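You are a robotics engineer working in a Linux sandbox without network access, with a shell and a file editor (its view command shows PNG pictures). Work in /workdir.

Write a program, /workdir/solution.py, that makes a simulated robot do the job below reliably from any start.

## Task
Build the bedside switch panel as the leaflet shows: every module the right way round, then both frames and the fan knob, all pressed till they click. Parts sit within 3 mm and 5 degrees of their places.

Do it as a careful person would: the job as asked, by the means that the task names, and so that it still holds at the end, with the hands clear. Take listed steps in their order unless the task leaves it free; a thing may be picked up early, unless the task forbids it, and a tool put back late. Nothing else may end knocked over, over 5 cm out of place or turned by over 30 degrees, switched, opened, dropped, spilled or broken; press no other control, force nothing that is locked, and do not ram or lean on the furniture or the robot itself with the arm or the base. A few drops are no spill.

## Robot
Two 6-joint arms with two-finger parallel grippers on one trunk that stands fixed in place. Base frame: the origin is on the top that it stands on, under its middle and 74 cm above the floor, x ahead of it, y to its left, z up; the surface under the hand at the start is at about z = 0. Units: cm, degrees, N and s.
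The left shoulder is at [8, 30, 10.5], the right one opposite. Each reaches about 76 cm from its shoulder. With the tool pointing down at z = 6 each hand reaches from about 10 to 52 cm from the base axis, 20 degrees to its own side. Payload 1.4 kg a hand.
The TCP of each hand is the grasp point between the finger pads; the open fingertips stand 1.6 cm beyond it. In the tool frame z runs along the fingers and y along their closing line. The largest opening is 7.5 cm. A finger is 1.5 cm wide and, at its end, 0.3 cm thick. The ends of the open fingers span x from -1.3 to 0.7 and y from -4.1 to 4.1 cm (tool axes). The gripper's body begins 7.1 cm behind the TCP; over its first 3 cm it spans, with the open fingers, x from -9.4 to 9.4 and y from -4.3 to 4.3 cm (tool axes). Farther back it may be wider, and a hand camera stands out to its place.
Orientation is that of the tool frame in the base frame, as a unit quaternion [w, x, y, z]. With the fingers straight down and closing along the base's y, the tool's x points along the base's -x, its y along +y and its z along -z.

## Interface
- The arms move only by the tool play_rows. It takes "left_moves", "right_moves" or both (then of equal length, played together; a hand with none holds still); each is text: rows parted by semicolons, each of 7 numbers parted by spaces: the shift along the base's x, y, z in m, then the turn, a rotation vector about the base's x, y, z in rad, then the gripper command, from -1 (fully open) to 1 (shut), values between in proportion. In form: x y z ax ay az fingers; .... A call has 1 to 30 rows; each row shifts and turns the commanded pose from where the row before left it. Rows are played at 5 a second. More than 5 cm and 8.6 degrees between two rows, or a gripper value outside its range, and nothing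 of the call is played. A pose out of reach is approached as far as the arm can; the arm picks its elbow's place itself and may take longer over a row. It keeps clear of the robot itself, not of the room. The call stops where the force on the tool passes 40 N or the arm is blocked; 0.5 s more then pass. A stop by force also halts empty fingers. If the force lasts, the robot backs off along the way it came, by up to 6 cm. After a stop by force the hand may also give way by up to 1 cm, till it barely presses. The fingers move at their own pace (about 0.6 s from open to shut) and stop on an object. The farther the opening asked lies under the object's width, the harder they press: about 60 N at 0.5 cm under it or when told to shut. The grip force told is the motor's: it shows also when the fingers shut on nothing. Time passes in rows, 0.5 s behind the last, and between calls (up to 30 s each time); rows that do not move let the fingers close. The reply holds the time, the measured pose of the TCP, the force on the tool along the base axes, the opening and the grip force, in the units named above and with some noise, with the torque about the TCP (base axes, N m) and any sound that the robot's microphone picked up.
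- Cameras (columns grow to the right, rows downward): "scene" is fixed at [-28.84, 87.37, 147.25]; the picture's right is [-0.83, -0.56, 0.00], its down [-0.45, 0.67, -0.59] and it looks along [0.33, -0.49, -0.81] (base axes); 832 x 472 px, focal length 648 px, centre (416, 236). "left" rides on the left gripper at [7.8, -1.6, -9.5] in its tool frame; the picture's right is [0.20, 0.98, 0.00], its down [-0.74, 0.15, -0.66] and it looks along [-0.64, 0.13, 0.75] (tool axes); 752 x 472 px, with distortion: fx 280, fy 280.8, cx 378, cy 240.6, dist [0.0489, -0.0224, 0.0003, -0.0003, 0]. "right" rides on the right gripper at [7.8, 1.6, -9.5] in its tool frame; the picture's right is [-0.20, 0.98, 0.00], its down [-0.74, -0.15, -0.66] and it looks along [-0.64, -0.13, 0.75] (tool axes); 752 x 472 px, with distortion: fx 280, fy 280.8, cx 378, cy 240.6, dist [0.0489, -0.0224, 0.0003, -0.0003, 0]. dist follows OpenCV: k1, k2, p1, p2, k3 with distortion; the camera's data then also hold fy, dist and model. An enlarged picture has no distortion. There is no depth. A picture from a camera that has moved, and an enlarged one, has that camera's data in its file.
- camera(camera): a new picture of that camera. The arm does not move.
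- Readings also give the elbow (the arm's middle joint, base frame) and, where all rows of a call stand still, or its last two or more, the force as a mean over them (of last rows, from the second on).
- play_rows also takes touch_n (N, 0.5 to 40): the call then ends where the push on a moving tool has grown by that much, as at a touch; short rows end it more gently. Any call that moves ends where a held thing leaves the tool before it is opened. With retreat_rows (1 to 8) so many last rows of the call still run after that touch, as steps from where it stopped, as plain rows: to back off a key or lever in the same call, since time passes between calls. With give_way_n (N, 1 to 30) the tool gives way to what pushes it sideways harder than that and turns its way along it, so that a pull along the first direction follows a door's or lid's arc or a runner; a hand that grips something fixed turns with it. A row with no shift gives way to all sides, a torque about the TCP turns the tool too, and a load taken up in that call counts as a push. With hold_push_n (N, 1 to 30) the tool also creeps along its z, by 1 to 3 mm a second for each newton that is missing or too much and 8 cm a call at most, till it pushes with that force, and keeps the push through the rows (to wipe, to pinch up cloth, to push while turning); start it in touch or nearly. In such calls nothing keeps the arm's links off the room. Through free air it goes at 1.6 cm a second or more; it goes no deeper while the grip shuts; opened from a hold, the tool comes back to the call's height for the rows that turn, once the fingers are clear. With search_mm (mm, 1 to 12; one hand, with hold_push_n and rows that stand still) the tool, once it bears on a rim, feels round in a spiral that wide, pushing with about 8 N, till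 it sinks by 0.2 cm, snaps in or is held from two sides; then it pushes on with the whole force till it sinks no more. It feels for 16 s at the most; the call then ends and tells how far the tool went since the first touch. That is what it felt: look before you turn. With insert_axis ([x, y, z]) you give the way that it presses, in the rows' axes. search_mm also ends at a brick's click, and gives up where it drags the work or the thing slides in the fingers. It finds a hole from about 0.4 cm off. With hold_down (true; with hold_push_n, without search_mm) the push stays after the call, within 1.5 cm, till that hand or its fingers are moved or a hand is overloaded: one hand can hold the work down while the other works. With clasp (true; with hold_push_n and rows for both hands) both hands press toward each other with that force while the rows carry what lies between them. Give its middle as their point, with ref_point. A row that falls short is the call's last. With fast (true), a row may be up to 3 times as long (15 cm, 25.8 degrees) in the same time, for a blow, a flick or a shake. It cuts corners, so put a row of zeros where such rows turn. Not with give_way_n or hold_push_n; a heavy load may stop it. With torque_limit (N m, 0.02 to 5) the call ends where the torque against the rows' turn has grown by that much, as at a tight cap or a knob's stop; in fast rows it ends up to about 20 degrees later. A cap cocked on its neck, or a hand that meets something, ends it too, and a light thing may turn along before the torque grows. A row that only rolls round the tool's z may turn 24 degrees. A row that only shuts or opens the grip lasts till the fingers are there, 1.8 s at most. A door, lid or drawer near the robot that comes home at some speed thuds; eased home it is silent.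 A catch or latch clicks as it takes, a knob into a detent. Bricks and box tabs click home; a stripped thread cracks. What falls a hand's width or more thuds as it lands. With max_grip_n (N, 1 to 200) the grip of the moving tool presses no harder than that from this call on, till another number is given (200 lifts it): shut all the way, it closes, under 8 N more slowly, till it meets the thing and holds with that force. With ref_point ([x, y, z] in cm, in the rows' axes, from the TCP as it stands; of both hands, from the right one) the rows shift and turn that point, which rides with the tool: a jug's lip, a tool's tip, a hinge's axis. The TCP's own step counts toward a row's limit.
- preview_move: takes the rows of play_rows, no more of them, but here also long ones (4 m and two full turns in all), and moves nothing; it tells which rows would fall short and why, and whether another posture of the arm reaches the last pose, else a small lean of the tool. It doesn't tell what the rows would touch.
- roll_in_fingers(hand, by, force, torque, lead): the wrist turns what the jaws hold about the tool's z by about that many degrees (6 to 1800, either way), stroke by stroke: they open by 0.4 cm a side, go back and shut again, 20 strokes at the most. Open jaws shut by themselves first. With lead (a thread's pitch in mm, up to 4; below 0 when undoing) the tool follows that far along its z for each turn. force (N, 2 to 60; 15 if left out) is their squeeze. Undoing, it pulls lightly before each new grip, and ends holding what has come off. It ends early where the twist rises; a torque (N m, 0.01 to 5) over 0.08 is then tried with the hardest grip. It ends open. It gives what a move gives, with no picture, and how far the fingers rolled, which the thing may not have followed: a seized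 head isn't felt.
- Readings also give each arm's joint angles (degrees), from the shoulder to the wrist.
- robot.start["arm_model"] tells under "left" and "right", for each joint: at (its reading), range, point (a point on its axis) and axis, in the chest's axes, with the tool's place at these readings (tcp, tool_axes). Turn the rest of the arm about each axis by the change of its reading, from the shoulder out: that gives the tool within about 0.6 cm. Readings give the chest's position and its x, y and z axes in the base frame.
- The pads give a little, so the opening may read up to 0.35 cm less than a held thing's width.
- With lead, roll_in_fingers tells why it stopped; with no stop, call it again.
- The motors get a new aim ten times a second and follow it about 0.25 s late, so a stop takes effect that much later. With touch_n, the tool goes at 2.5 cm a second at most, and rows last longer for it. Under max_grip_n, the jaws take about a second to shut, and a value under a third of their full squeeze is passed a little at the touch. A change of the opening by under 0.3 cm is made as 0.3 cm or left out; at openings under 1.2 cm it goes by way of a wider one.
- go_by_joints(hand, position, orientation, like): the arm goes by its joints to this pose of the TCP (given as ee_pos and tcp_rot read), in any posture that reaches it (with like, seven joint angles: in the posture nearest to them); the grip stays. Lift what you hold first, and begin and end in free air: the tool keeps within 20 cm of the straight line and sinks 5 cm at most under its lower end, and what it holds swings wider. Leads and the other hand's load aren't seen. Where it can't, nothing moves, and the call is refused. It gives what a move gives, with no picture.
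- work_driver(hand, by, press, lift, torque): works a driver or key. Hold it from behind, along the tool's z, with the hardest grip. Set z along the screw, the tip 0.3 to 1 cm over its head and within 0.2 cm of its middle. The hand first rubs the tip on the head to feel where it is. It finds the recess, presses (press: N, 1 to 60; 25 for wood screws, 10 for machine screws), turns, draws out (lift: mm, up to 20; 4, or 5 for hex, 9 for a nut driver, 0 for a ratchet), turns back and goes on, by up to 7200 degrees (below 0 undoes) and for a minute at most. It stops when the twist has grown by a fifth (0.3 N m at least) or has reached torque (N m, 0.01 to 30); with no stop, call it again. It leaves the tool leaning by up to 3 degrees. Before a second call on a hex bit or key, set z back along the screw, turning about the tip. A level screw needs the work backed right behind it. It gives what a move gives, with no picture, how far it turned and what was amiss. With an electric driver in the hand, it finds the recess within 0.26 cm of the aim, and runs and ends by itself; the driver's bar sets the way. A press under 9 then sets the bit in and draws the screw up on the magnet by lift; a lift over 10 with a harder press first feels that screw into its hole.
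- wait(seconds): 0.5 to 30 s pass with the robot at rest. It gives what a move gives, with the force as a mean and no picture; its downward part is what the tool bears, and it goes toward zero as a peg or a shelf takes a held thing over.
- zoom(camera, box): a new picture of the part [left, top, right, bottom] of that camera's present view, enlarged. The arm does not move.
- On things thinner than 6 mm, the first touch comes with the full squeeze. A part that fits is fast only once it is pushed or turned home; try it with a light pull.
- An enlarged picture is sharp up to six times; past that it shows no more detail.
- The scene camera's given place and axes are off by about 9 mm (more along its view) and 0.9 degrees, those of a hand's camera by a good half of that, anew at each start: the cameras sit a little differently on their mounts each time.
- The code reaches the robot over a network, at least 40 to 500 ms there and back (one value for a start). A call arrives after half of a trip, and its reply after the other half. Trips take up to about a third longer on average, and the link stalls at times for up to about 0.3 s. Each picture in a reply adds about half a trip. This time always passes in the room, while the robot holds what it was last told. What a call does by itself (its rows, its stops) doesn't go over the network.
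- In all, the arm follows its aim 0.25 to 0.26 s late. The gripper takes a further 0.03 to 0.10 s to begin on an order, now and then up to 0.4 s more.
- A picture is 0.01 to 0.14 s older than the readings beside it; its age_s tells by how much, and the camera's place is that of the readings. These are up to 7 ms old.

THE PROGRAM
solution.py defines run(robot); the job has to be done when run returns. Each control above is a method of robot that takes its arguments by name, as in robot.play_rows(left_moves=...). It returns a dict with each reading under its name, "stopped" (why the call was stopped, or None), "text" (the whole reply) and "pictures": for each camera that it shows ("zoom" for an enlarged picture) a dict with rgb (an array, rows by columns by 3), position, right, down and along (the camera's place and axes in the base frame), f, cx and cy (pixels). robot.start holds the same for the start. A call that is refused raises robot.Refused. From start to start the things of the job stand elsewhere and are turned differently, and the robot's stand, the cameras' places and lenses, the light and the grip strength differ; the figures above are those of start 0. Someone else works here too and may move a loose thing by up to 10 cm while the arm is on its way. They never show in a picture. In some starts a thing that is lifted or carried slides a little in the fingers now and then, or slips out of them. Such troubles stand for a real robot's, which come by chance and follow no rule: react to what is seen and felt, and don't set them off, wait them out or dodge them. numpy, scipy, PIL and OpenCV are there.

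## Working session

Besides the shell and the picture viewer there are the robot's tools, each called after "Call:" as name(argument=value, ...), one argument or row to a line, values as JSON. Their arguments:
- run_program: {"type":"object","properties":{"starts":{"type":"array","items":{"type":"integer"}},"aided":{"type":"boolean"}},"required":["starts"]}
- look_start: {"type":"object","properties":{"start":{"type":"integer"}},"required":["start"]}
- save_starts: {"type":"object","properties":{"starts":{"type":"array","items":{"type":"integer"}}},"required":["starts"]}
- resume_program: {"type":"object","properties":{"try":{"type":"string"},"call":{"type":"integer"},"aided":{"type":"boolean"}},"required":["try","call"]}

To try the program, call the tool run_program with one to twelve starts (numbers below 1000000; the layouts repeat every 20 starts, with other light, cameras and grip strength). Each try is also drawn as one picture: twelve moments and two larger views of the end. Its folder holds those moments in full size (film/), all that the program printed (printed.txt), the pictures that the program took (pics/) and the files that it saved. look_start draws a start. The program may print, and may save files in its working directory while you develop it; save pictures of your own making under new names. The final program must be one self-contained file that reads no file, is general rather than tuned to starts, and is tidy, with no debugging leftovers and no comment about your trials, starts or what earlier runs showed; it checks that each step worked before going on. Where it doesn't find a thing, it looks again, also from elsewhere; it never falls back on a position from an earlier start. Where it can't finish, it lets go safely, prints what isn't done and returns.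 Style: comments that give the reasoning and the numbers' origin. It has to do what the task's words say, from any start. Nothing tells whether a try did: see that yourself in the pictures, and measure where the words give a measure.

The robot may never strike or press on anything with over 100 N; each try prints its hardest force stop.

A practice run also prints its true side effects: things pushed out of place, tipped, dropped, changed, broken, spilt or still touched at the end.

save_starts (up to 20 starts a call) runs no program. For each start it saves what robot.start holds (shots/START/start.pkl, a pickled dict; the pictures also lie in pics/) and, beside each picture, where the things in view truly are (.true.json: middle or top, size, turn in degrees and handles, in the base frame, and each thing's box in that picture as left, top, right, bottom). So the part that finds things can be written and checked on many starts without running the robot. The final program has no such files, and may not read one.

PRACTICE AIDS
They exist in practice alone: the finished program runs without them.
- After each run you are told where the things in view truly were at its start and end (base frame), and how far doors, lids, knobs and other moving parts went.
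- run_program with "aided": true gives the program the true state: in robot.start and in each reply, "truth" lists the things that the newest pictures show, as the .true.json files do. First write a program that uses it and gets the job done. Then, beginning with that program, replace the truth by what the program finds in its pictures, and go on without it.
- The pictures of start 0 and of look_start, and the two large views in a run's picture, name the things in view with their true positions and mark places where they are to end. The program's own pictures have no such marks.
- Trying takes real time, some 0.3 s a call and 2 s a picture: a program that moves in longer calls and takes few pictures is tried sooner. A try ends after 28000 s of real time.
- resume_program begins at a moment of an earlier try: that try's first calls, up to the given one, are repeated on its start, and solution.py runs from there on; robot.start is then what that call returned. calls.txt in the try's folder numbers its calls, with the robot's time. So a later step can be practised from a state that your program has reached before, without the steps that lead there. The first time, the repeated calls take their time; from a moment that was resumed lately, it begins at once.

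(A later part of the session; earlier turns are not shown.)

```bash
cd /workdir && cat runs/013_start0/printed.txt | cut -c1-190 | sed 's/np.float64//g' | head -150
```

```text
CALIB True 23 [6, 5] [4.4  4.22 3.77 3.76]
SURVEY #38 ['left', 'right'] False 11s panel [33.11  4.68] -93.8 missing ['charger']
    bl0.70(34,22,t86) pr0.64(25,26,t87) so0.63(34,30,t0) la0.60(33,37,t87) la0.59(27,22,t1) fr0.55(45,29,t0) la0.45(30,-31,t86) la0.45(37,-12,t86) re0.43(34,-23,t1) se0.43(28,-22,t86) fr0.37
STEP #38 t39 regulator (regulator) right IN 15 15 w4.5 sure [ 33.82 -22.71   3.  ] [37.4   4.4   5.27] c1.4
  again 0.77 83 [-0.1   0.26 -0.07  0.21  0.3   0.3 ]
  hand 0.79 74 [ 0.01 -0.02  0.01  0.02 -0.73 -0.08]
  panel 0.90 195 [ 0.    0.14  0.12 -0.28  0.23  0.03] [(0.69), (0.82)]
  off [-0.04  0.13  2.89  0.06  0.11 -0.38] 
  off [-0.06  0.03  2.74  0.11  0.28  0.02] 
  off [ 0.02 -0.05  2.61  0.02  0.03 -0.04] 
  off [-0.05 -0.01  0.18  0.1   0.28 -0.05] 
    #56 t74 right=1 p [37.03, 3.61, 6.01] F [1.3, 0.6, 9.2] w 4.4 60.2  heard: snap
  off [-0.08 -0.06  0.05  0.08  0.94 -0.22] snap
STEP #58 t78 lamp (lamp) left IN 1 0 w4.5 sure [27.31 21.59  2.39] [37.76  7.72  5.27] c0.5
  again 0.89 67 [ 0.07 -0.15 -0.01  0.05  0.01 -0.38]
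  hand 0.89 63 [ 0.03 -0.03  0.12 -0.05  0.95  0.02]
  panel 0.95 172 [ 0.04 -0.37  0.05  0.09 -0.15 -0.18] [(0.63), (0.52)]
  off [-0.04  0.15  2.89  0.07 -0.08  0.22] 
  off [-0.01 -0.03  2.65  0.16  0.01  0.13] 
    #71 t98 left_=3 touch=10 p [37.48, 7.31, 8.09] F [-1.2, 0.9, -0.7] w 4.4 59.6 row 3 (left): the force on the tool changed by as much as wa 
  off [ 0.03  0.04  0.64  0.4  -0.4  -0.27] 
    #75 t114 left_=5 hold_=10 searc=4 p [37.47, 7.25, 6.19] F [0.8, -1.8, -1.6] w 4.4 60.2 row 5 (left): it sank and bears again, or is held from two s ince the first touch: [-0.08, -0.03, -
  off [ 0.02  0.04  0.03  0.97 -0.3   0.13] snap
  off [ 0.02  0.04  0.03  0.97 -0.3   0.13] snap
STEP #78 t117 lamp (lamp) left IN 52 -35 w4.5 ? [33.07 36.85  2.06] [37.55  9.91  5.27] c3.7
  again 0.90 78 [ 0.23  0.33 -0.02  0.17 -0.28  0.18]
STEP #80 t122 lamp (lamp) left via 46 -40 w4.5 sure [32.78 36.68  1.83] [30.6  36.6   4.04] c4.0
  again 0.93 78 [ 0.01  0.02 -0.12 -0.22  0.11 -0.02]
  hand 0.98 25 [ 0.15  0.   -0.02  0.02 -0.   -0.08]
STEP #91 t142 lamp (lamp) left IN 0 0 w4.5 sure [30.55 36.53  2.42] [37.55  9.91  5.27] c0.5
  again 0.91 67 [ 0.12 -0.34 -0.12 -0.08  0.53 -2.17]
  hand 0.90 64 [-0.04 -0.1  -0.08  0.02 -0.52 -0.08]
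  panel 0.92 164 [ 0.05 -0.04  0.05  0.08 -0.26 -0.13] [(0.56), (0.53)]
  off [ 0.05 -0.02  3.11 -0.21  0.2  -0.18] 
  off [-0.05 -0.04  0.55  0.76  0.06 -0.19] 
    #105 t181 left_=5 hold_=10 searc=4 p [37.8, 9.49, 6.27] F [-3.5, -0.5, 8.8] w 4.4 59.8  ince the first touch: [0.04, 0.06, -0.33]
  hand 0.91 64 [-0.07 -0.08  0.09 -0.08 -0.01  0.04]
  panel 0.92 171 [-0.1   0.02  0.12  0.07 -0.15  0.02] [(0.61), (0.64)]
  off [ 0.04  0.12  3.36  0.68  0.1  -0.09] 
  off [ 0.   -0.02  2.55 -0.12 -0.24  0.09] 
  off [-0.04 -0.05  0.52  0.12  0.01 -0.08] 
    #116 t207 left_=5 hold_=10 searc=4 p [37.67, 9.12, 6.22] F [-0.1, 1.2, 8.0] w 4.4 59.9  ince the first touch: [-0.01, -0.04, -0.37]
  hand 0.90 64 [ 0.17 -0.01  0.02  0.19 -0.33 -0.1 ]
  panel 0.93 159 [ 0.02  0.08  0.13  0.04 -0.39  0.19] [(0.57), (0.59)]
  off [ 0.04  0.03  2.94  0.41 -0.34 -0.04] 
  off [ 0.01 -0.03  2.05  0.17 -0.26 -0.2 ] 
    #125 t218 left_=5 hold_=10 searc=4 p [37.74, 9.34, 6.72] F [0.2, 0.2, 0.5] w 4.4 60.3 row 5 (left): it sank and bears again, or is held from two s ince the first touch: [-0.03, -0.02, -1
  off [ 0.02 -0.08  0.6   0.33 -0.42 -0.2 ] 
    #128 t237 left_=5 hold_=10 searc=4 p [37.86, 9.52, 6.21] F [-6.1, -1.2, 7.9] w 4.4 59.7  ince the first touch: [-0.01, 0.05, -0.38]
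  hand 0.92 64 [-0.01  0.07 -0.06  0.01  0.17  0.02]
  panel 0.91 167 [ 0.05 -0.09  0.01  0.15 -0.25 -0.03] [(0.56), (0.58)]
  off [-0.01 -0.02  2.95 -0.33  0.5   0.01] 
    #135 t244 left_=4 touch=10 p [37.35, 9.45, 8.2] F [0.6, -0.6, 1.7] w 4.4 59.6 row 4 (left): the force on the tool changed by as much as wa 
  off [-0.06 -0.13  2.33  0.32  0.2   0.17] 
    #138 t249 left_=5 hold_=10 searc=4 p [37.71, 9.39, 6.73] F [0.4, -1.1, 0.2] w 4.4 59.7 row 5 (left): it sank and bears again, or is held from two s ince the first touch: [-0.02, 0.01, -0
  off [-0.08  0.02  0.67  0.64 -0.13 -0.16] 
    #141 t268 left_=5 hold_=10 searc=4 p [37.79, 9.5, 6.21] F [-4.6, -0.9, 8.3] w 4.4 59.7  ince the first touch: [0.02, 0.05, -0.4]
  hand 0.90 64 [-0.09 -0.    0.07 -0.01  0.13  0.06]
  panel 0.92 172 [-0.13 -0.06  0.05  0.05 -0.18  0.26] [(0.58), (0.62)]
  off [-0.08 -0.02  3.   -0.16  0.16  0.15] 
  off [0.03 0.05 2.67 0.09 0.09 0.14] 
  off [-0.06 -0.04  2.33 -0.4  -0.09  0.15] 
  off [-0.02  0.03  0.61  0.9  -0.55 -0.03] 
    #153 t296 left_=5 hold_=10 searc=4 p [37.78, 9.61, 6.21] F [-3.6, -1.6, 7.9] w 4.4 60.1  ince the first touch: [0.04, 0.04, -0.34]
  hand 0.90 65 [ 0.05 -0.05 -0.02 -0.09  0.16  0.  ]
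STEP #160 t305 lamp (lamp) left IN 0 0 w4.5 sure [28.34 21.08  2.42] [37.42 10.06  5.27] c0.5
  again 0.90 67 [-0.05  0.11 -0.04 -0.24  0.57  0.31]
  hand 0.91 62 [ 0.18 -0.09 -0.01  0.02 -0.13 -0.02]
  panel 0.92 161 [ 0.03  0.01  0.05 -0.05 -0.2  -0.04] [(0.59), (0.64)]
  off [-0.05  0.03  2.85  0.01 -0.18  0.31] 
  off [-0.04 -0.08  2.44 -0.4   0.38  0.07] 
  off [ 0.08  0.04  2.42  0.01 -0.02  0.06] 
  off [-0.08  0.02  0.62  0.57 -0.42 -0.19] 
    #176 t334 left_=5 hold_=10 searc=4 p [37.54, 9.62, 6.24] F [1.3, -1.1, 0.0] w 4.4 59.7 row 5 (left): it sank and bears again, or is held from two s ince the first touch: [-0.06, -0.05, -
  off [-0.02  0.04  0.07  0.57 -0.09  0.22] 
    #180 t338 left_=1 p [37.63, 9.57, 5.94] F [-0.3, -1.3, 13.2] w 4.4 60.4  heard: snap
  off [-0.05  0.05 -0.05  0.73 -0.09  0.22] snap
STEP #182 t341 privacy (privacy) left via -2 -1 w4.5 ? [25.14 26.08  2.04] [26.6  23.42  1.93] c6.6
  again 0.77 88 [ 0.18  0.18 -0.08  0.36 -0.62 -0.01]
  hand 0.75 66 [ 0.05  0.03 -0.01  0.2  -0.22  0.41]
STEP #193 t360 privacy (privacy) left via 46 -40 w4.5 ? [26.51 21.83  1.81] [26.6  21.8   4.04] c4.2
  again 0.89 78 [-0.08  0.26 -0.15  0.05  0.27  0.56]
STEP #195 t367 privacy (privacy) left via 46 -40 w4.5 sure [26.25 21.67  1.89] [26.6  25.8   4.04] c4.2
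  again 0.88 78 [-0.02 -0.04 -0.02 -0.12 -0.1   0.28]
  hand 0.95 27 [ 0.18  0.01 -0.11 -0.02 -0.03 -0.05]
STEP #206 t385 privacy (privacy) left IN 4 5 w4.5 sure [26.58 25.68  2.42] [36.87  1.14  5.27] c0.7
  again 0.77 69 [ 0.28 -0.27 -0.03 -0.14 -0.15  1.9 ]
  hand 0.85 65 [ 0.01 -0.19 -0.06 -0.37 -0.53  0.13]
  panel 0.86 132 [ 0.12  0.11  0.12  0.03 -0.35 -0.1 ] [(0.52), (0.46)]
  off [ 0.04  0.03  2.95 -0.21 -0.14 -0.22] 
    #217 t402 left_=4 touch=10 p [37.01, 0.35, 8.53] F [-0.2, 1.0, -1.7] w 4.4 59.9 row 4 (left): the force on the tool changed by as much as wa 
  off [-0.06 -0.04  1.98  0.11  0.03 -0.22] 
    #220 t408 left_=5 hold_=10 searc=4 p [37.12, 0.59, 7.12] F [-0.1, -0.1, 0.2] w 4.4 60.3 row 5 (left): it sank and bears again, or is held from two s ince the first touch: [-0.02, 0.02, -
  off [-0.15 -0.01  0.58  0.35 -0.05 -0.12] 
    #223 t423 left_=5 hold_=10 searc=4 p [37.05, 0.6, 6.52] F [0.9, -1.1, -1.2] w 4.4 60.3 row 5 (left): it sank and bears again, or is held from two s ince the first touch: [-0.05, 0.06, -0
  off [-0.15 -0.03 -0.06  0.18 -0.21  0.2 ] snap
  off [-0.15 -0.03 -0.06  0.18 -0.21  0.2 ] snap
STEP #225 t426 lamp (lamp) right via -1 -1 w4.5 ? [ 29.97 -31.41   1.88] [ 35.6  -22.82   1.93] c6.8
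  again 0.70 82 [ 0.1  -0.01  0.06  0.28  0.37 -0.25]
  hand 0.74 65 [-0.    0.03 -0.03  0.41  0.83  0.07]
STEP #237 t447 lamp (lamp) right via 46 -40 w4.5 ? [ 35.66 -21.08   1.83] [ 35.6  -21.2    4.04] c4.3
  again 0.90 65 [ 0.13 -0.1  -0.05  0.82 -0.16 -0.51]
STEP #239 t455 lamp (lamp) right via 46 -40 w4.5 sure [ 35.58 -21.03   1.69] [ 35.6  -21.2    4.04] c4.3
  again 0.91 65 [-0.01 -0.04  0.03  0.07  0.05 -0.13]
  hand 0.92 40 [ 0.14  0.01 -0.13  0.01  0.24  0.05]
STEP #249 t474 lamp (lamp) right IN 10 10 w4.5 sure [ 35.56 -21.25   2.42] [36.82 -1.21  5.27] c0.8
  again 0.78 67 [-0.02  0.15 -0.09 -0.28 -0.12  0.13]
  hand 0.78 64 [-0.02  0.07  0.11 -0.21 -0.91 -0.21]
  panel 0.84 188 [-0.12  0.21  0.09 -0.36  0.12  0.39] [(0.66), (0.65)]
  off [ 0.02  0.02  2.75  0.08 -0.33 -0.08] 
  off [-0.03  0.1   0.69  0.49  0.57 -0.12] 
    #263 t508 right=5 hold_=10 searc=4 p [36.78, -1.87, 6.26] F [0.0, 0.9, -1.4] w 4.4 60.2 row 5 (right): it sank and bears again, or is held from two  ince the first touch: [0.06, 0.01, -0
  off [-0.1   0.08  0.05 -0.08  0.65 -0.06] snap
  off [-0.1   0.08  0.05 -0.08  0.65 -0.06] snap
STEP #265 t511 blank (blank) left via 46 -40 w4.5 sure [34.22 22.26  1.91] [26.6  23.2   4.04] c3.8
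  again 0.88 78 [ 0.05  0.17  0.05  0.57 -0.36 -0.09]
  hand 0.77 27 [-0.14  0.16 -0.05 -0.01  0.01  0.21]
STEP #277 t534 blank (blank) left IN 1 0 w4.5 sure [26.74 23.14  2.42] [28.88  6.09  5.27] c0.4
  again 0.79 78 [ 0.32 -0.13 -0.   -0.16  0.75 -1.57]
  hand 0.81 69 [-0.13 -0.16 -0.07 -0.17  0.01 -0.3 ]
  panel 0.90 178 [ 0.01 -0.31  0.09  0.09 -0.37 -0.29] [(0.74), (0.69)]
  off [-0.04 -0.06  2.74 -0.48  0.27 -0.22] 
  off [ 0.01  0.05  2.72 -0.07  0.04  0.26] 
  off [ 0.01 -0.05  0.64  0.42 -0.44  0.1 ] 
    #292 t567 left_=5 hold_=10 searc=4 p [28.5, 5.3, 6.62] F [0.7, -0.6, -2.0] w 4.4 60.2 row 5 (left): it sank and bears again, or is held from two s ince the first touch: [-0.11, -0.03, -0
  off [-0.05 -0.01  0.03  0.83 -0.18  0.25] snap
  off [-0.05 -0.01  0.03  0.83 -0.18  0.25] snap
STEP #295 t571 service (service) left via 51 -35 w4.5 sure [ 28.46 -22.48   1.99] [19.2  12.8   3.24] c4.0
  again 0.78 76 [ 0.09 -0.33 -0.95  2.22  0.28  0.46]
STEP #297 t574 service (service) right via 41 -45 w4.5 sure [ 28.49 -23.47   2.  ] [ 16.8  -12.6    3.24] c4.5
  again 0.82 78 [-0.18  0.11  0.88 -1.34 -0.56  0.36]
    #305 t592 right=30 p [18.62, -19.63, 7.6] F [0.5, 0.2, 0.3] w 4.4 60.1  s far as the arm can: row 17 (row 17: the arm would meet the robot's body; short by 0.2 cm a
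    #306 t593 right=14 p [18.62, -19.64, 7.6] F [0.3, 0.3, 0.1] w 4.4 59.7  s far as the arm can: row 1 (row 1: the arm would meet the robot's body; short by 0.2 cm and
SURVEY #324 ['right'] False 7s panel [32.99  4.71] -93.2 missing ['charger', 'knob']
    so0.63(34,30,t0) fr0.55(45,29,t0) se0.43(28,-23,t86) la0.37(37,-12,t90) fr0.30(43,-22,t1)
  hand 0.82 57 [-0.11 -0.   -0.66 -0.01  2.05 -0.33]
STEP #328 t625 service (service) right IN 10 10 w4.5 sure [ 26.11 -28.5    2.42] [28.89  8.29  5.27] c0.9
  again 0.70 67 [ 0.44 -0.04 -0.08  0.03 -0.01 -2.84]
  hand 0.73 63 [-0.05  0.02  0.05  0.09 -0.41  0.24]
  panel 0.78 173 [-0.11  0.31  0.29 -0.19 -0.03 -0.16] [(0.42), (0.36)]
  off [-0.01 -0.11  2.66 -0.02 -0.46  0.07] 
  off [ 0.01  0.05  2.54 -0.03 -0.3  -0.09] 
  off [ 0.04  0.02  2.13  0.29  0.52 -0.21] 
    #342 t648 right=5 hold_=10 searc=4 p [28.84, 7.34, 7.03] F [-0.6, -0.6, -0.3] w 4.4 60.3 row 5 (right): it sank and bears again, or is held from two  ince the first touch: [-0.05, -0.03,
  off [-0.11  0.05  0.65  0.05  0.44 -0.18] 
    #345 t661 right=5 hold_=10 searc=4 p [28.89, 7.35, 6.51] F [0.6, 0.9, -1.8] w 4.4 59.9 row 5 (right): it sank and bears again, or is held from two  ince the first touch: [0.0, -0.09, -0.
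  off [-0.19 -0.1   0.07  0.07  0.77 -0.02] 
    #348 t664 right=1 p [28.82, 7.44, 6.16] F [0.2, 1.7, 10.9] w 4.4 60.1  heard: snap
  off [-0.12 -0.02 -0.09  0.22  0.93 -0.2 ] snap
STEP charger none
```

View /workdir/runs/013_start0/film.png

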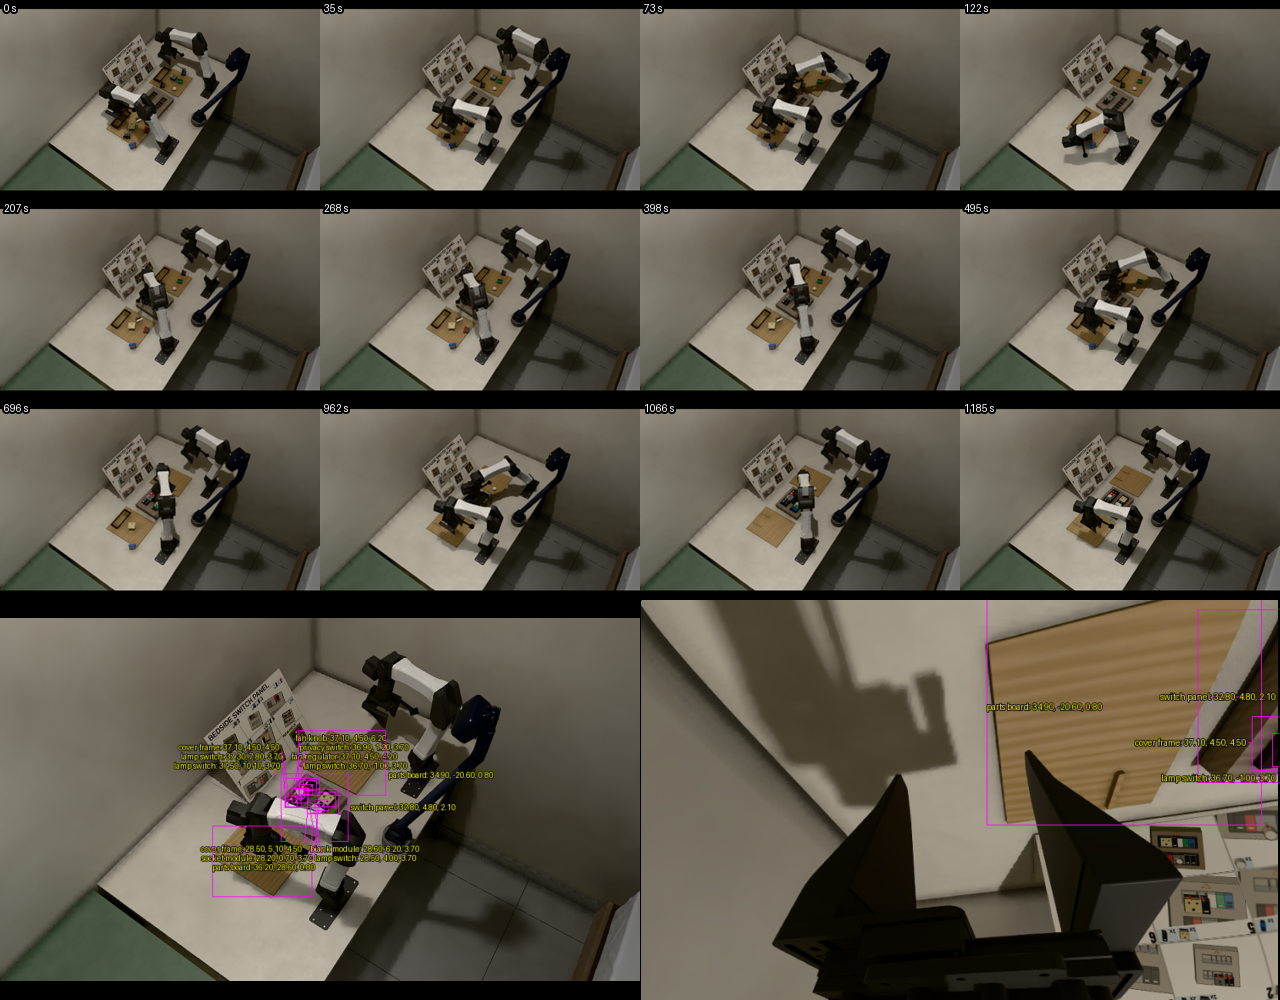

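```bash
cd /workdir && cat runs/013_start0/printed.txt | cut -c1-150 | sed 's/np.float64//g' | sed -n '150,290p'; ls -la runs/013_start0 | head -20
```

```text
STEP charger none
SURVEY #387 ['left', 'right'] True 12s panel [33.01  4.74] -93.5 missing []
    so0.63(34,30,t0) fr0.56(45,29,t0) ch0.52(26,41,t74) kn0.46(28,-14,t0) la0.44(37,-12,t87) fr0.32(44,-21,t1)
STEP #387 t704 charger (charger) left via 29 -45 w4.5 sure [25.64 41.32  1.38] [26.6  32.4   4.04] c3.7
  again 0.92 78 [ 0.19  0.4  -0.14 -0.63 -0.24 -0.31]
  hand 0.91 39 [ 0.09 -0.01  0.09  0.02  0.33  0.02]
STEP #397 t736 charger (charger) left IN -1 0 w4.5 sure [26.7  32.32  2.42] [29.06 10.56  5.27] c0.4
  again 0.89 67 [ 0.23 -0.32 -0.09  0.18  0.29 -0.15]
  hand 0.87 67 [-0.06 -0.12  0.01  0.23 -1.18  0.02]
  panel 0.82 161 [ 0.02 -0.19  0.11 -0.09 -0.04 -0.26] [(0.56), (0.55)]
  off [ 0.05 -0.01  2.87 -0.15  0.15 -0.19] 
  off [ 0.01  0.    0.54  0.59 -0.4   0.21] 
    #411 t769 left_=5 hold_=10 searc=4 p [28.93, 9.9, 6.33] F [0.0, -0.8, -0.7] w 4.4 59.7 row 5 (left): it sank and bears again, or is held from two 
  off [-0.07  0.    0.04  0.59 -0.24  0.37] snap
  off [-0.07  0.    0.04  0.59 -0.24  0.37] snap
STEP #414 t773 lamp (lamp) right via 28 29 w4.5 ? [ 37.31 -12.19   1.98] [ 32.99 -18.6    1.93] c7.2
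  again 0.69 87 [ 0.15 -0.05  0.06  0.4   0.02 -0.28]
  hand 0.77 64 [-0.05 -0.09 -0.   -0.07  0.75 -0.23]
STEP #426 t794 lamp (lamp) left via 46 -40 w4.5 ? [ 33.79 -20.03   1.83] [19.2  12.8   3.24] c4.1
  again 0.70 76 [-0.16  0.04 -1.    0.38 -1.33 -0.02]
STEP #429 t802 lamp (lamp) left via 50 -35 w4.5 sure [ 34.25 -20.92   1.89] [19.2  12.8   3.24] c4.1
  again 0.76 76 [ 0.04 -0.11 -0.01  1.31  0.26  0.24]
  hand 0.81 29 [ 0.47 -0.03  0.13  0.   -0.04  0.14]
STEP #440 t821 lamp (lamp) left IN -1 0 w4.5 sure [19.19 12.73  1.62] [28.46  3.91  5.27] c0.4
  again 0.91 78 [0.02 0.04 0.04 0.06 0.06 0.49]
  hand 0.89 64 [ 0.07 -0.1   0.13  0.03 -0.23 -0.1 ]
  panel 0.84 176 [-0.13  0.11  0.18  0.14 -0.11  0.51] [(0.58), (0.66)]
  off [-0.05 -0.06  2.84 -0.13  0.05  0.07] 
  off [ 0.18 -0.06  2.59 -0.13  0.06 -0.09] 
  off [ 0.    0.04  2.4  -0.13  0.05  0.23] 
  off [ 0.02  0.05  1.98  0.28 -0.51  0.23] 
    #455 t841 left_=5 hold_=10 searc=4 p [28.57, 3.18, 6.69] F [0.6, -0.5, 0.0] w 4.4 59.9 row 5 (left): it sank and bears again, or is held from two 
  off [ 0.14 -0.06  0.56  0.2  -0.59  0.23] 
    #458 t855 left_=5 hold_=10 searc=4 p [28.46, 3.17, 6.18] F [0.4, -0.1, -0.6] w 4.4 59.9 row 5 (left): it sank and bears again, or is held from two
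  off [ 0.15 -0.09 -0.01  0.77 -0.49  0.31] 
    #461 t858 left_=1 p [28.57, 3.19, 5.97] F [-1.3, -1.5, 8.9] w 4.4 60.1  heard: snap
  off [ 0.11 -0.02 -0.1   0.61 -0.34  0.06] snap
STEP #464 t862 socket (socket) left via 0 0 w4.5 sure [34.43 29.79  2.73] [32.4  23.6   4.04] c2.8
  again 0.83 90 [-0.1   0.08 -0.32  0.04  0.2  -0.26]
  hand 0.87 72 [-0.06 -0.02 -0.06 -0.25  0.24 -0.15]
STEP #475 t881 socket (socket) left IN 0 0 w4.5 sure [32.26 23.67  2.42] [28.4   0.66  5.27] c0.5
  again 0.84 90 [ 0.27 -0.04  0.02 -0.1  -0.58 -0.22]
  hand 0.81 72 [-0.07 -0.07  0.07 -0.06  0.05 -0.  ]
  panel 0.83 206 [ 0.11 -0.08  0.24 -0.18  0.07 -0.44] [(0.62), (0.63)]
  off [-0.02  0.08  2.8  -0.01  0.13  0.29] 
  off [-0.12  0.05  2.54 -0.18  0.29 -0.19] 
  off [-0.09 -0.11  2.22 -0.26  0.37 -0.28] 
  off [-0.01  0.1   0.08  0.32 -0.35  0.04] 
    #493 t904 left_=1 p [28.38, -0.11, 6.27] F [2.1, -3.3, 15.2] w 4.4 60.0  heard: snap
  off [-0.12  0.07 -0.06  0.64 -0.67  0.04] snap
STEP #495 t907 frame (frame) left IN 5 5 w5.8 sure [44.94 28.59  1.88] [37.14  4.48  4.97] c0.9
  again 0.87 186 [-0.    0.28  0.09  0.2   0.63 -0.38]
  hand 0.86 183 [ 0.07  0.08 -0.09  0.43 -0.29  0.31]
  panel 0.79 318 [-0.02  0.07  0.12  0.03 -0.1   0.12] [(0.65), (0.54)]
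  off [ 0.08 -0.05  2.2   0.18  0.08  0.21] 
  off [ 0.02 -0.06  1.91 -0.17 -0.09 -0.18] 
  off [ 0.17  0.02  1.19 -0.4   0.31  0.07] 
    #510 t927 left_=5 hold_=10 searc=4 p [37.34, 4.24, 7.16] F [0.1, -0.6, -0.5] w 5.67 59.9 row 5 (left): it sank and bears again, or is held from tw
  off [ 0.01 -0.08  0.33 -0.56  0.8   0.16] 
    #515 t932 left_=1 p [37.29, 3.96, 6.25] F [3.8, -1.8, 13.7] w 5.67 59.9  heard: snap
  off [-0.09  0.04 -0.1  -0.16  1.05  0.06] snap
STEP #517 t935 frame (frame) right IN 5 5 w5.8 sure [ 43.84 -20.64   1.94] [28.64  5.04  4.97] c1.1
  again 0.78 173 [ 0.03  0.23 -0.01  0.1  -0.75  0.11]
  hand 0.84 166 [ 0.01 -0.11  0.1  -0.02  0.05 -0.14]
  panel 0.74 408 [-0.1   0.39  0.22 -0.56  0.08  0.11] [(0.63), (0.65)]
  off [-0.21 -0.04  1.6   0.19  0.55 -0.23] 
  off [-0.   -0.15  1.83 -0.07  0.15  0.08] 
  off [ 0.02 -0.04  1.86 -0.15  0.07  0.08] 
  off [ 0.04  0.05  0.08 -0.16 -0.42  0.24] 
    #535 t958 right=1 p [28.62, 4.35, 5.84] F [2.7, 3.5, 10.9] w 5.7 60.0  heard: snap
    #536 t960 right=3 p [28.68, 4.29, 6.13] F [-1.5, -2.5, -1.1] w 5.7 60.1  heard: pop
  off [-0.05 -0.04  0.15 -0.24 -0.83 -0.  ] snappop
  hand 0.85 168 [ 0.05  0.07 -0.02  0.01  0.18  0.14]
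  panel 0.71 407 [-0.05 -0.16  0.26 -0.6   0.04  0.18] [(0.63), (0.63)]
  off [ 0.03  0.02  2.07 -0.02  0.2   0.05] 
  off [ 0.26  0.1   1.16 -0.52 -0.61  0.19] 
    #544 t984 right=5 hold_=10 searc=4 p [28.64, 4.31, 5.93] F [-0.3, 1.0, 8.5] w 5.7 59.7  ince the first touch: [0.03, -0.05, -0.02]
  hand 0.85 167 [-0.06 -0.02  0.02  0.08 -0.05  0.  ]
  panel 0.73 398 [ 0.    0.01  0.24 -0.6   0.09  0.02] [(0.65), (0.64)]
  off [0.05 0.07 2.04 0.14 0.12 0.04] 
  off [ 0.02 -0.    1.82  0.15  0.12 -0.12] 
  off [ 0.07  0.01  0.03 -0.26 -0.12  0.02] 
  off [ 0.09  0.11  0.64 -0.68 -0.69  0.16] 
  hand 0.87 167 [ 0.1   0.01  0.01 -0.09  0.16  0.01]
  panel 0.73 408 [-0.    0.03  0.21 -0.66  0.11  0.02] [(0.63), (0.64)]
  off [ 0.12  0.06  2.1  -0.08 -0.1  -0.21] 
  off [-0.04  0.02  1.65  0.21  0.23  0.37] 
  off [ 0.08  0.07  0.09 -0.09 -0.27 -0.05] 
  off [-0.02 -0.06  0.28 -0.5  -1.   -0.23] 
  hand 0.85 164 [-0.05 -0.01 -0.02 -0.05  0.25  0.14]
  panel 0.72 405 [-0.   -0.03  0.23 -0.6   0.1  -0.  ] [(0.62), (0.63)]
  off [-0.06  0.13  1.76  0.51  0.54 -0.2 ] 
  off [ 0.11  0.08  1.8  -0.02 -0.1   0.51] 
  off [-0.12 -0.05  1.65  0.33  0.06 -0.04] 
  off [ 0.06  0.04  0.03 -0.3  -0.27 -0.24] 
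  off [ 0.08  0.05  0.33 -0.71 -1.   -0.26] 
    #603 t1041 right=30 touch=10 p [28.58, 4.36, 6.27] F [0.4, 0.8, -0.2] w 5.7 59.7 row 11 (right): the force on the tool changed by as much as  
    #604 t1042 right=30 touch=10 p [28.5, 4.36, 6.06] F [-0.4, -1.0, -0.4] w 5.7 59.4 row 5 (right): the force on the tool changed by as much as w 
    #605 t1044 right=30 touch=10 p [28.6, 4.36, 6.1] F [2.4, 3.6, 1.8] w 5.7 59.5 row 4 (right): the force on the tool changed by as much as w 
STEP #606 t1046 frame (frame) left IN -1 0 w5.8 sure [28.95  5.18  4.88] [28.89  5.15  4.97] c0.8
  again 0.85 146 [-0.32  0.37 -0.16  0.2   0.47 -0.33]
  hand 0.88 178 [ 0.18  0.1   0.24 -0.09  0.92  0.31]
  panel 0.84 437 [ 0.11 -0.19  0.17 -0.29 -0.21 -0.23] [(0.7), (0.67)]
  off [ 0.04  0.    2.01 -0.02 -0.06  0.23] 
  off [-0.02  0.06  0.05  0.31  0.11 -0.08] 
  off [ 0.14  0.06  0.09 -0.26  0.02 -0.09] 
  hand 0.88 178 [-0.07  0.05 -0.05 -0.01  0.14 -0.14]
  panel 0.85 433 [ 0.11 -0.13  0.16 -0.25 -0.12 -0.24] [(0.72), (0.67)]
  off [ 0.05  0.05  2.14 -0.4   0.07  0.15] 
  off [ 0.05  0.03  1.67  0.41 -0.24  0.33] 
  off [ 0.01 -0.02  0.03  0.01  0.   -0.  ] 
  off [-0.05  0.01  0.04 -0.48  0.15 -0.09] 
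  hand 0.88 178 [ 0.06 -0.01  0.01 -0.    0.17  0.  ]
  panel 0.84 432 [-0.01  0.05  0.18 -0.24 -0.25  0.05] [(0.71), (0.67)]
  off [ 0.02 -0.01  2.08  0.51 -0.27 -0.04] 
  off [ 0.02  0.04 -0.   -0.07 -0.04  0.27] 
  off [ 0.13  0.04 -0.1  -0.07  0.12  0.28] 
  hand 0.88 178 [ 0.02 -0.02  0.01 -0.05  0.24  0.09]
  panel 0.84 433 [ 0.   -0.01  0.15 -0.17 -0.17 -0.09] [(0.71), (0.64)]
  off [-0.01  0.04  2.22  0.04 -0.13 -0.12] 
  off [-0.    0.03  0.07  0.04  0.04 -0.12] 
  off [ 0.05  0.09  0.07 -0.29  0.19 -0.2 ] 
  hand 0.87 177 [ 0.01 -0.02 -0.01  0.06  0.   -0.14]
  panel 0.84 432 [ 0.01 -0.04  0.16 -0.29 -0.14  0.  ] [(0.72), (0.67)]
  off [-0.05  0.1   2.1  -0.03 -0.1  -0.02] 
  off [ 0.04  0.02  1.83  0.06 -0.18 -0.02] 
  off [ 0.03 -0.    0.05 -0.27  0.14  0.14] 
    #698 t1136 left_=1 p [28.57, 4.19, 5.65] F [0.7, 0.3, 18.6] w 5.7 59.7  heard: snap
  off [ 0.15  0.05 -0.06 -0.44  0.62  0.14] snap
STEP #701 t1140 knob (knob) left IN -5 -5 w2.8 sure [ 28.28 -14.07   1.58] [37.14  4.42  7.2 ] c0.4
  again 0.84 44 [-0.21  0.04  0.18  0.29 -0.16 -1.13]
  hand 0.92 26 [-0.01  0.12  0.02  0.36 -0.1   0.01]
  panel 0.85 324 [-0.2   0.21  0.05 -0.32 -0.02  0.26] [(0.74), (0.77)]
  off [-0.14 -0.08  1.78  0.02 -0.2  -0.2 ] 
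  off [0.09 0.13 1.38 0.09 0.18 0.2 ] 
  off [ 0.1   0.03  1.34 -0.11 -0.09  0.12] 
  off [-0.09  0.07  0.76 -0.43 -0.25 -0.03] 
    #716 t1174 left_=5 hold_=10 searc=4 p [36.95, 4.1, 8.11] F [-0.2, -1.1, 0.6] w 2.62 59.8 row 5 (left): it sank and bears again, or is held from tw
  off [-0.03  0.1  -0.21  0.37 -0.26 -0.21] 
    #721 t1179 left_=1 p [36.96, 4.17, 7.66] F [-2.5, 4.0, 14.9] w 2.62 60.2  heard: snap
  off [-0.15  0.2  -0.34 -0.35 -0.01 -0.04] snap
total 127364
drwxr-xr-x  4 agent agent      4096 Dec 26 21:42 .
drwxr-xr-x 29 agent agent      4096 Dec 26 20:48 ..
-rw-r--r--  1 agent agent     15416 Jan  1  1970 calls.txt
drwxr-xr-x  2 agent agent      4096 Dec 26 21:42 film
-rw-r--r--  1 agent agent   1208387 Jan  1  1970 film.png
-rw-r--r--  1 agent agent 129046588 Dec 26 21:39 log.pkl
drwxr-xr-x  2 agent agent     12288 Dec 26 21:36 pics
-rw-r--r--  1 agent agent     21242 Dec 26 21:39 printed.txt
-rw-r--r--  1 agent agent     86571 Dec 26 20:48 solution.py
```

```bash
cd /workdir && cat runs/013_start4/printed.txt | cut -c1-220 | sed 's/np.float64//g' | head -48
```

```text
CALIB True 20 [5, 5] [4.27 4.26 3.81 3.33]
SURVEY #38 ['left', 'right'] False 11s panel [33.99 -2.21] -93.3 missing []
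    pr0.71(26,25,t0) so0.71(34,24,t1) bl0.69(34,17,t1) ch0.66(26,32,t0) la0.65(27,17,t86) la0.58(24,-36,t86) re0.58(34,-28,t0) fr0.57(44,-25,t0) se0.55(28,-30,t86) la0.53(33,32,t0) fr0.51(44,25,t0) la0.48(30,-19,t87) kn0
STEP #38 t36 regulator (regulator) right IN 5 5 w4.5 sure [ 33.79 -27.55   3.22] [38.28 -2.46  5.27] c0.6
  again 0.82 107 [-0.12  0.22 -0.26  0.19  0.38 -0.15]
  hand 0.84 75 [ 0.01 -0.1   0.11 -0.02 -0.81 -0.13]
  panel 0.94 217 [-0.08  0.05  0.14 -0.26  0.42  0.11] [(0.72), (0.79)]
  off [ 0.06 -0.06  2.55 -0.04 -0.46 -0.02] 
  off [-0.19 -0.1   2.65 -0.1  -0.06  0.05] 
  off [-0.12  0.02  2.65 -0.12 -0.06 -0.03] 
  off [ 0.02  0.01  0.2   0.37  0.43 -0.13] 
    #56 t70 right=1 p [37.44, -1.06, 6.78] F [0.5, 0.5, 8.7] w 4.37 58.8  heard: snap
  off [-0.01  0.01  0.07  0.12  0.36 -0.12] snap
STEP #58 t73 lamp (lamp) left IN 10 10 w4.5 sure [33.41 31.83  2.68] [38.53  0.95  5.27] c0.8
  again 0.89 83 [ 0.31  0.42 -0.3  -0.57  0.33 -0.51]
  hand 0.86 63 [-0.02  0.17 -0.03 -0.09  0.18  0.13]
  panel 0.92 217 [ 0.4  -0.11  0.2   0.05 -0.82 -0.  ] [(0.55), (0.58)]
  off [0.07 0.04 3.02 0.14 0.09 0.09] 
  off [-0.06 -0.02  2.58 -0.01  0.26  0.  ] 
  off [ 0.01 -0.06  2.6  -0.25  0.01 -0.1 ] 
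  off [ 0.01  0.03  0.86  0.86 -0.8   0.22] 
    #75 t113 left_=5 hold_=10 searc=4 p [38.35, -0.37, 6.6] F [0.5, -1.7, -1.2] w 4.4 58.9 row 5 (left): it sank and bears again, or is held from two s ince the first touch: [-0.06, 0.0, -0.64] heard: snap
  off [ 0.08  0.02  0.01  0.63 -0.22  0.12] snap
  off [ 0.08  0.02  0.01  0.63 -0.22  0.12] snap
STEP #77 t115 lamp (lamp) right via 46 -40 w4.5 sure [ 24.23 -36.27   1.87] [ 25.   -24.     4.04] c4.4
  again 0.92 78 [ 0.13  0.04  0.03 -0.21  0.63 -0.01]
    #85 t131 right=30 p [21.52, -30.48, 11.09] F [0.2, 1.6, 1.4] w 4.4 58.8  s far as the arm can: row 12 (row 12: the arm would meet the robot's body; short by 0.2 cm a
    #86 t132 right=3 p [21.51, -30.37, 10.99] F [0.5, 0.1, 1.4] w 4.4 59.0  s far as the arm can: row 1 (row 1: the arm would meet the robot's body; short by 1.0 cm and
    #87 t134 right=26 p [21.04, -30.73, 15.03] F [0.3, 2.1, 1.0] w 4.4 59.1  s far as the arm can: row 3 (row 3: the arm would meet the robot's body; short by 0.7 cm and
    #88 t134 right=18 p [21.07, -30.92, 15.63] F [0.8, 1.7, 2.9] w 4.4 58.7  s far as the arm can: row 1 (row 1: the arm would meet the robot's body; short by 0.7 cm and
    #89 t135 right=18 p [21.07, -30.92, 15.63] F [0.8, 1.0, 2.5] w 4.4 58.4  s far as the arm can: row 1 (row 1: the arm would meet the robot's body; short by 1.5 cm and
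    #91 t136 right=16 p [21.07, -30.92, 15.63] F [1.3, 1.3, 3.4] w 4.4 58.4  s far as the arm can: row 1 (row 1: the arm would meet the robot's body; short by 1.5 cm and
    #92 t137 right=16 p [21.07, -30.92, 15.63] F [1.6, 2.2, 2.0] w 4.4 58.8  s far as the arm can: row 1 (row 1: the arm would meet the robot's body; short by 1.6 cm and
    #94 t138 right=15 p [21.07, -30.92, 15.62] F [0.8, 1.8, 2.7] w 4.4 58.4  s far as the arm can: row 1 (row 1: the arm would meet the robot's body; short by 1.6 cm and
    #95 t139 right=15 p [21.07, -30.92, 15.62] F [0.7, 1.3, 1.8] w 4.4 58.5  s far as the arm can: row 1 (row 1: the arm would meet the robot's body; short by 1.4 cm and
    #97 t140 right=21 p [21.07, -30.92, 15.62] F [0.6, 1.5, 2.4] w 4.4 58.5  s far as the arm can: row 1 (row 1: the arm would meet the robot's body; short by 1.6 cm and
    #98 t140 right=21 p [21.07, -30.92, 15.62] F [0.5, 2.3, 2.1] w 4.4 58.0  s far as the arm can: row 1 (row 1: the arm would meet the robot's body; short by 1.7 cm and
    #100 t141 right=20 p [21.07, -30.92, 15.62] F [0.8, 0.3, 1.9] w 4.4 58.5  s far as the arm can: row 1 (row 1: the arm would meet the robot's body; short by 1.5 cm and
    #101 t142 right=20 p [21.07, -30.91, 15.62] F [1.1, 0.9, 3.2] w 4.4 58.5  s far as the arm can: row 1 (row 1: the arm would meet the robot's body; short by 1.4 cm and
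    #103 t143 right=13 p [21.07, -30.91, 15.61] F [1.1, 2.6, 2.7] w 4.4 58.2  s far as the arm can: row 1 (row 1: the arm would meet the robot's body; short by 1.5 cm and
    #104 t144 right=13 p [21.07, -30.91, 15.61] F [1.3, 1.3, 2.0] w 4.4 58.1  s far as the arm can: row 1 (row 1: the arm would meet the robot's body; short by 1.5 cm and
    #106 t145 right=11 p [21.07, -30.91, 15.61] F [0.4, 1.0, 2.4] w 4.4 58.1  s far as the arm can: row 1 (row 1: the arm would meet the robot's body; short by 1.5 cm and
    #107 t146 right=11 p [21.07, -30.91, 15.61] F [0.3, 1.6, 2.5] w 4.4 58.1  s far as the arm can: row 1 (row 1: the arm would meet the robot's body; short by 1.5 cm and
    #109 t147 right=11 p [21.07, -30.91, 15.61] F [0.4, 0.9, 1.9] w 4.4 58.3  s far as the arm can: row 1 (row 1: the arm would meet the robot's body; short by 1.5 cm and
    #110 t148 right=11 p [21.07, -30.91, 15.61] F [0.2, 1.0, 2.6] w 4.4 58.6  s far as the arm can: row 1 (row 1: the arm would meet the robot's body; short by 1.6 cm and
    #112 t148 right=12 p [21.07, -30.91, 15.61] F [0.3, 0.2, 1.9] w 4.4 58.1  s far as the arm can: row 1 (row 1: the arm would meet the robot's body; short by 1.5 cm and
    #113 t149 right=12 p [21.07, -30.91, 15.6] F [0.5, 2.6, 1.3] w 4.4 58.5  s far as the arm can: row 1 (row 1: the arm would meet the robot's body; short by 1.6 cm and
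SURVEY #114 ['right'] False 5s panel [44.49 -4.85] -75.6 missing []
```

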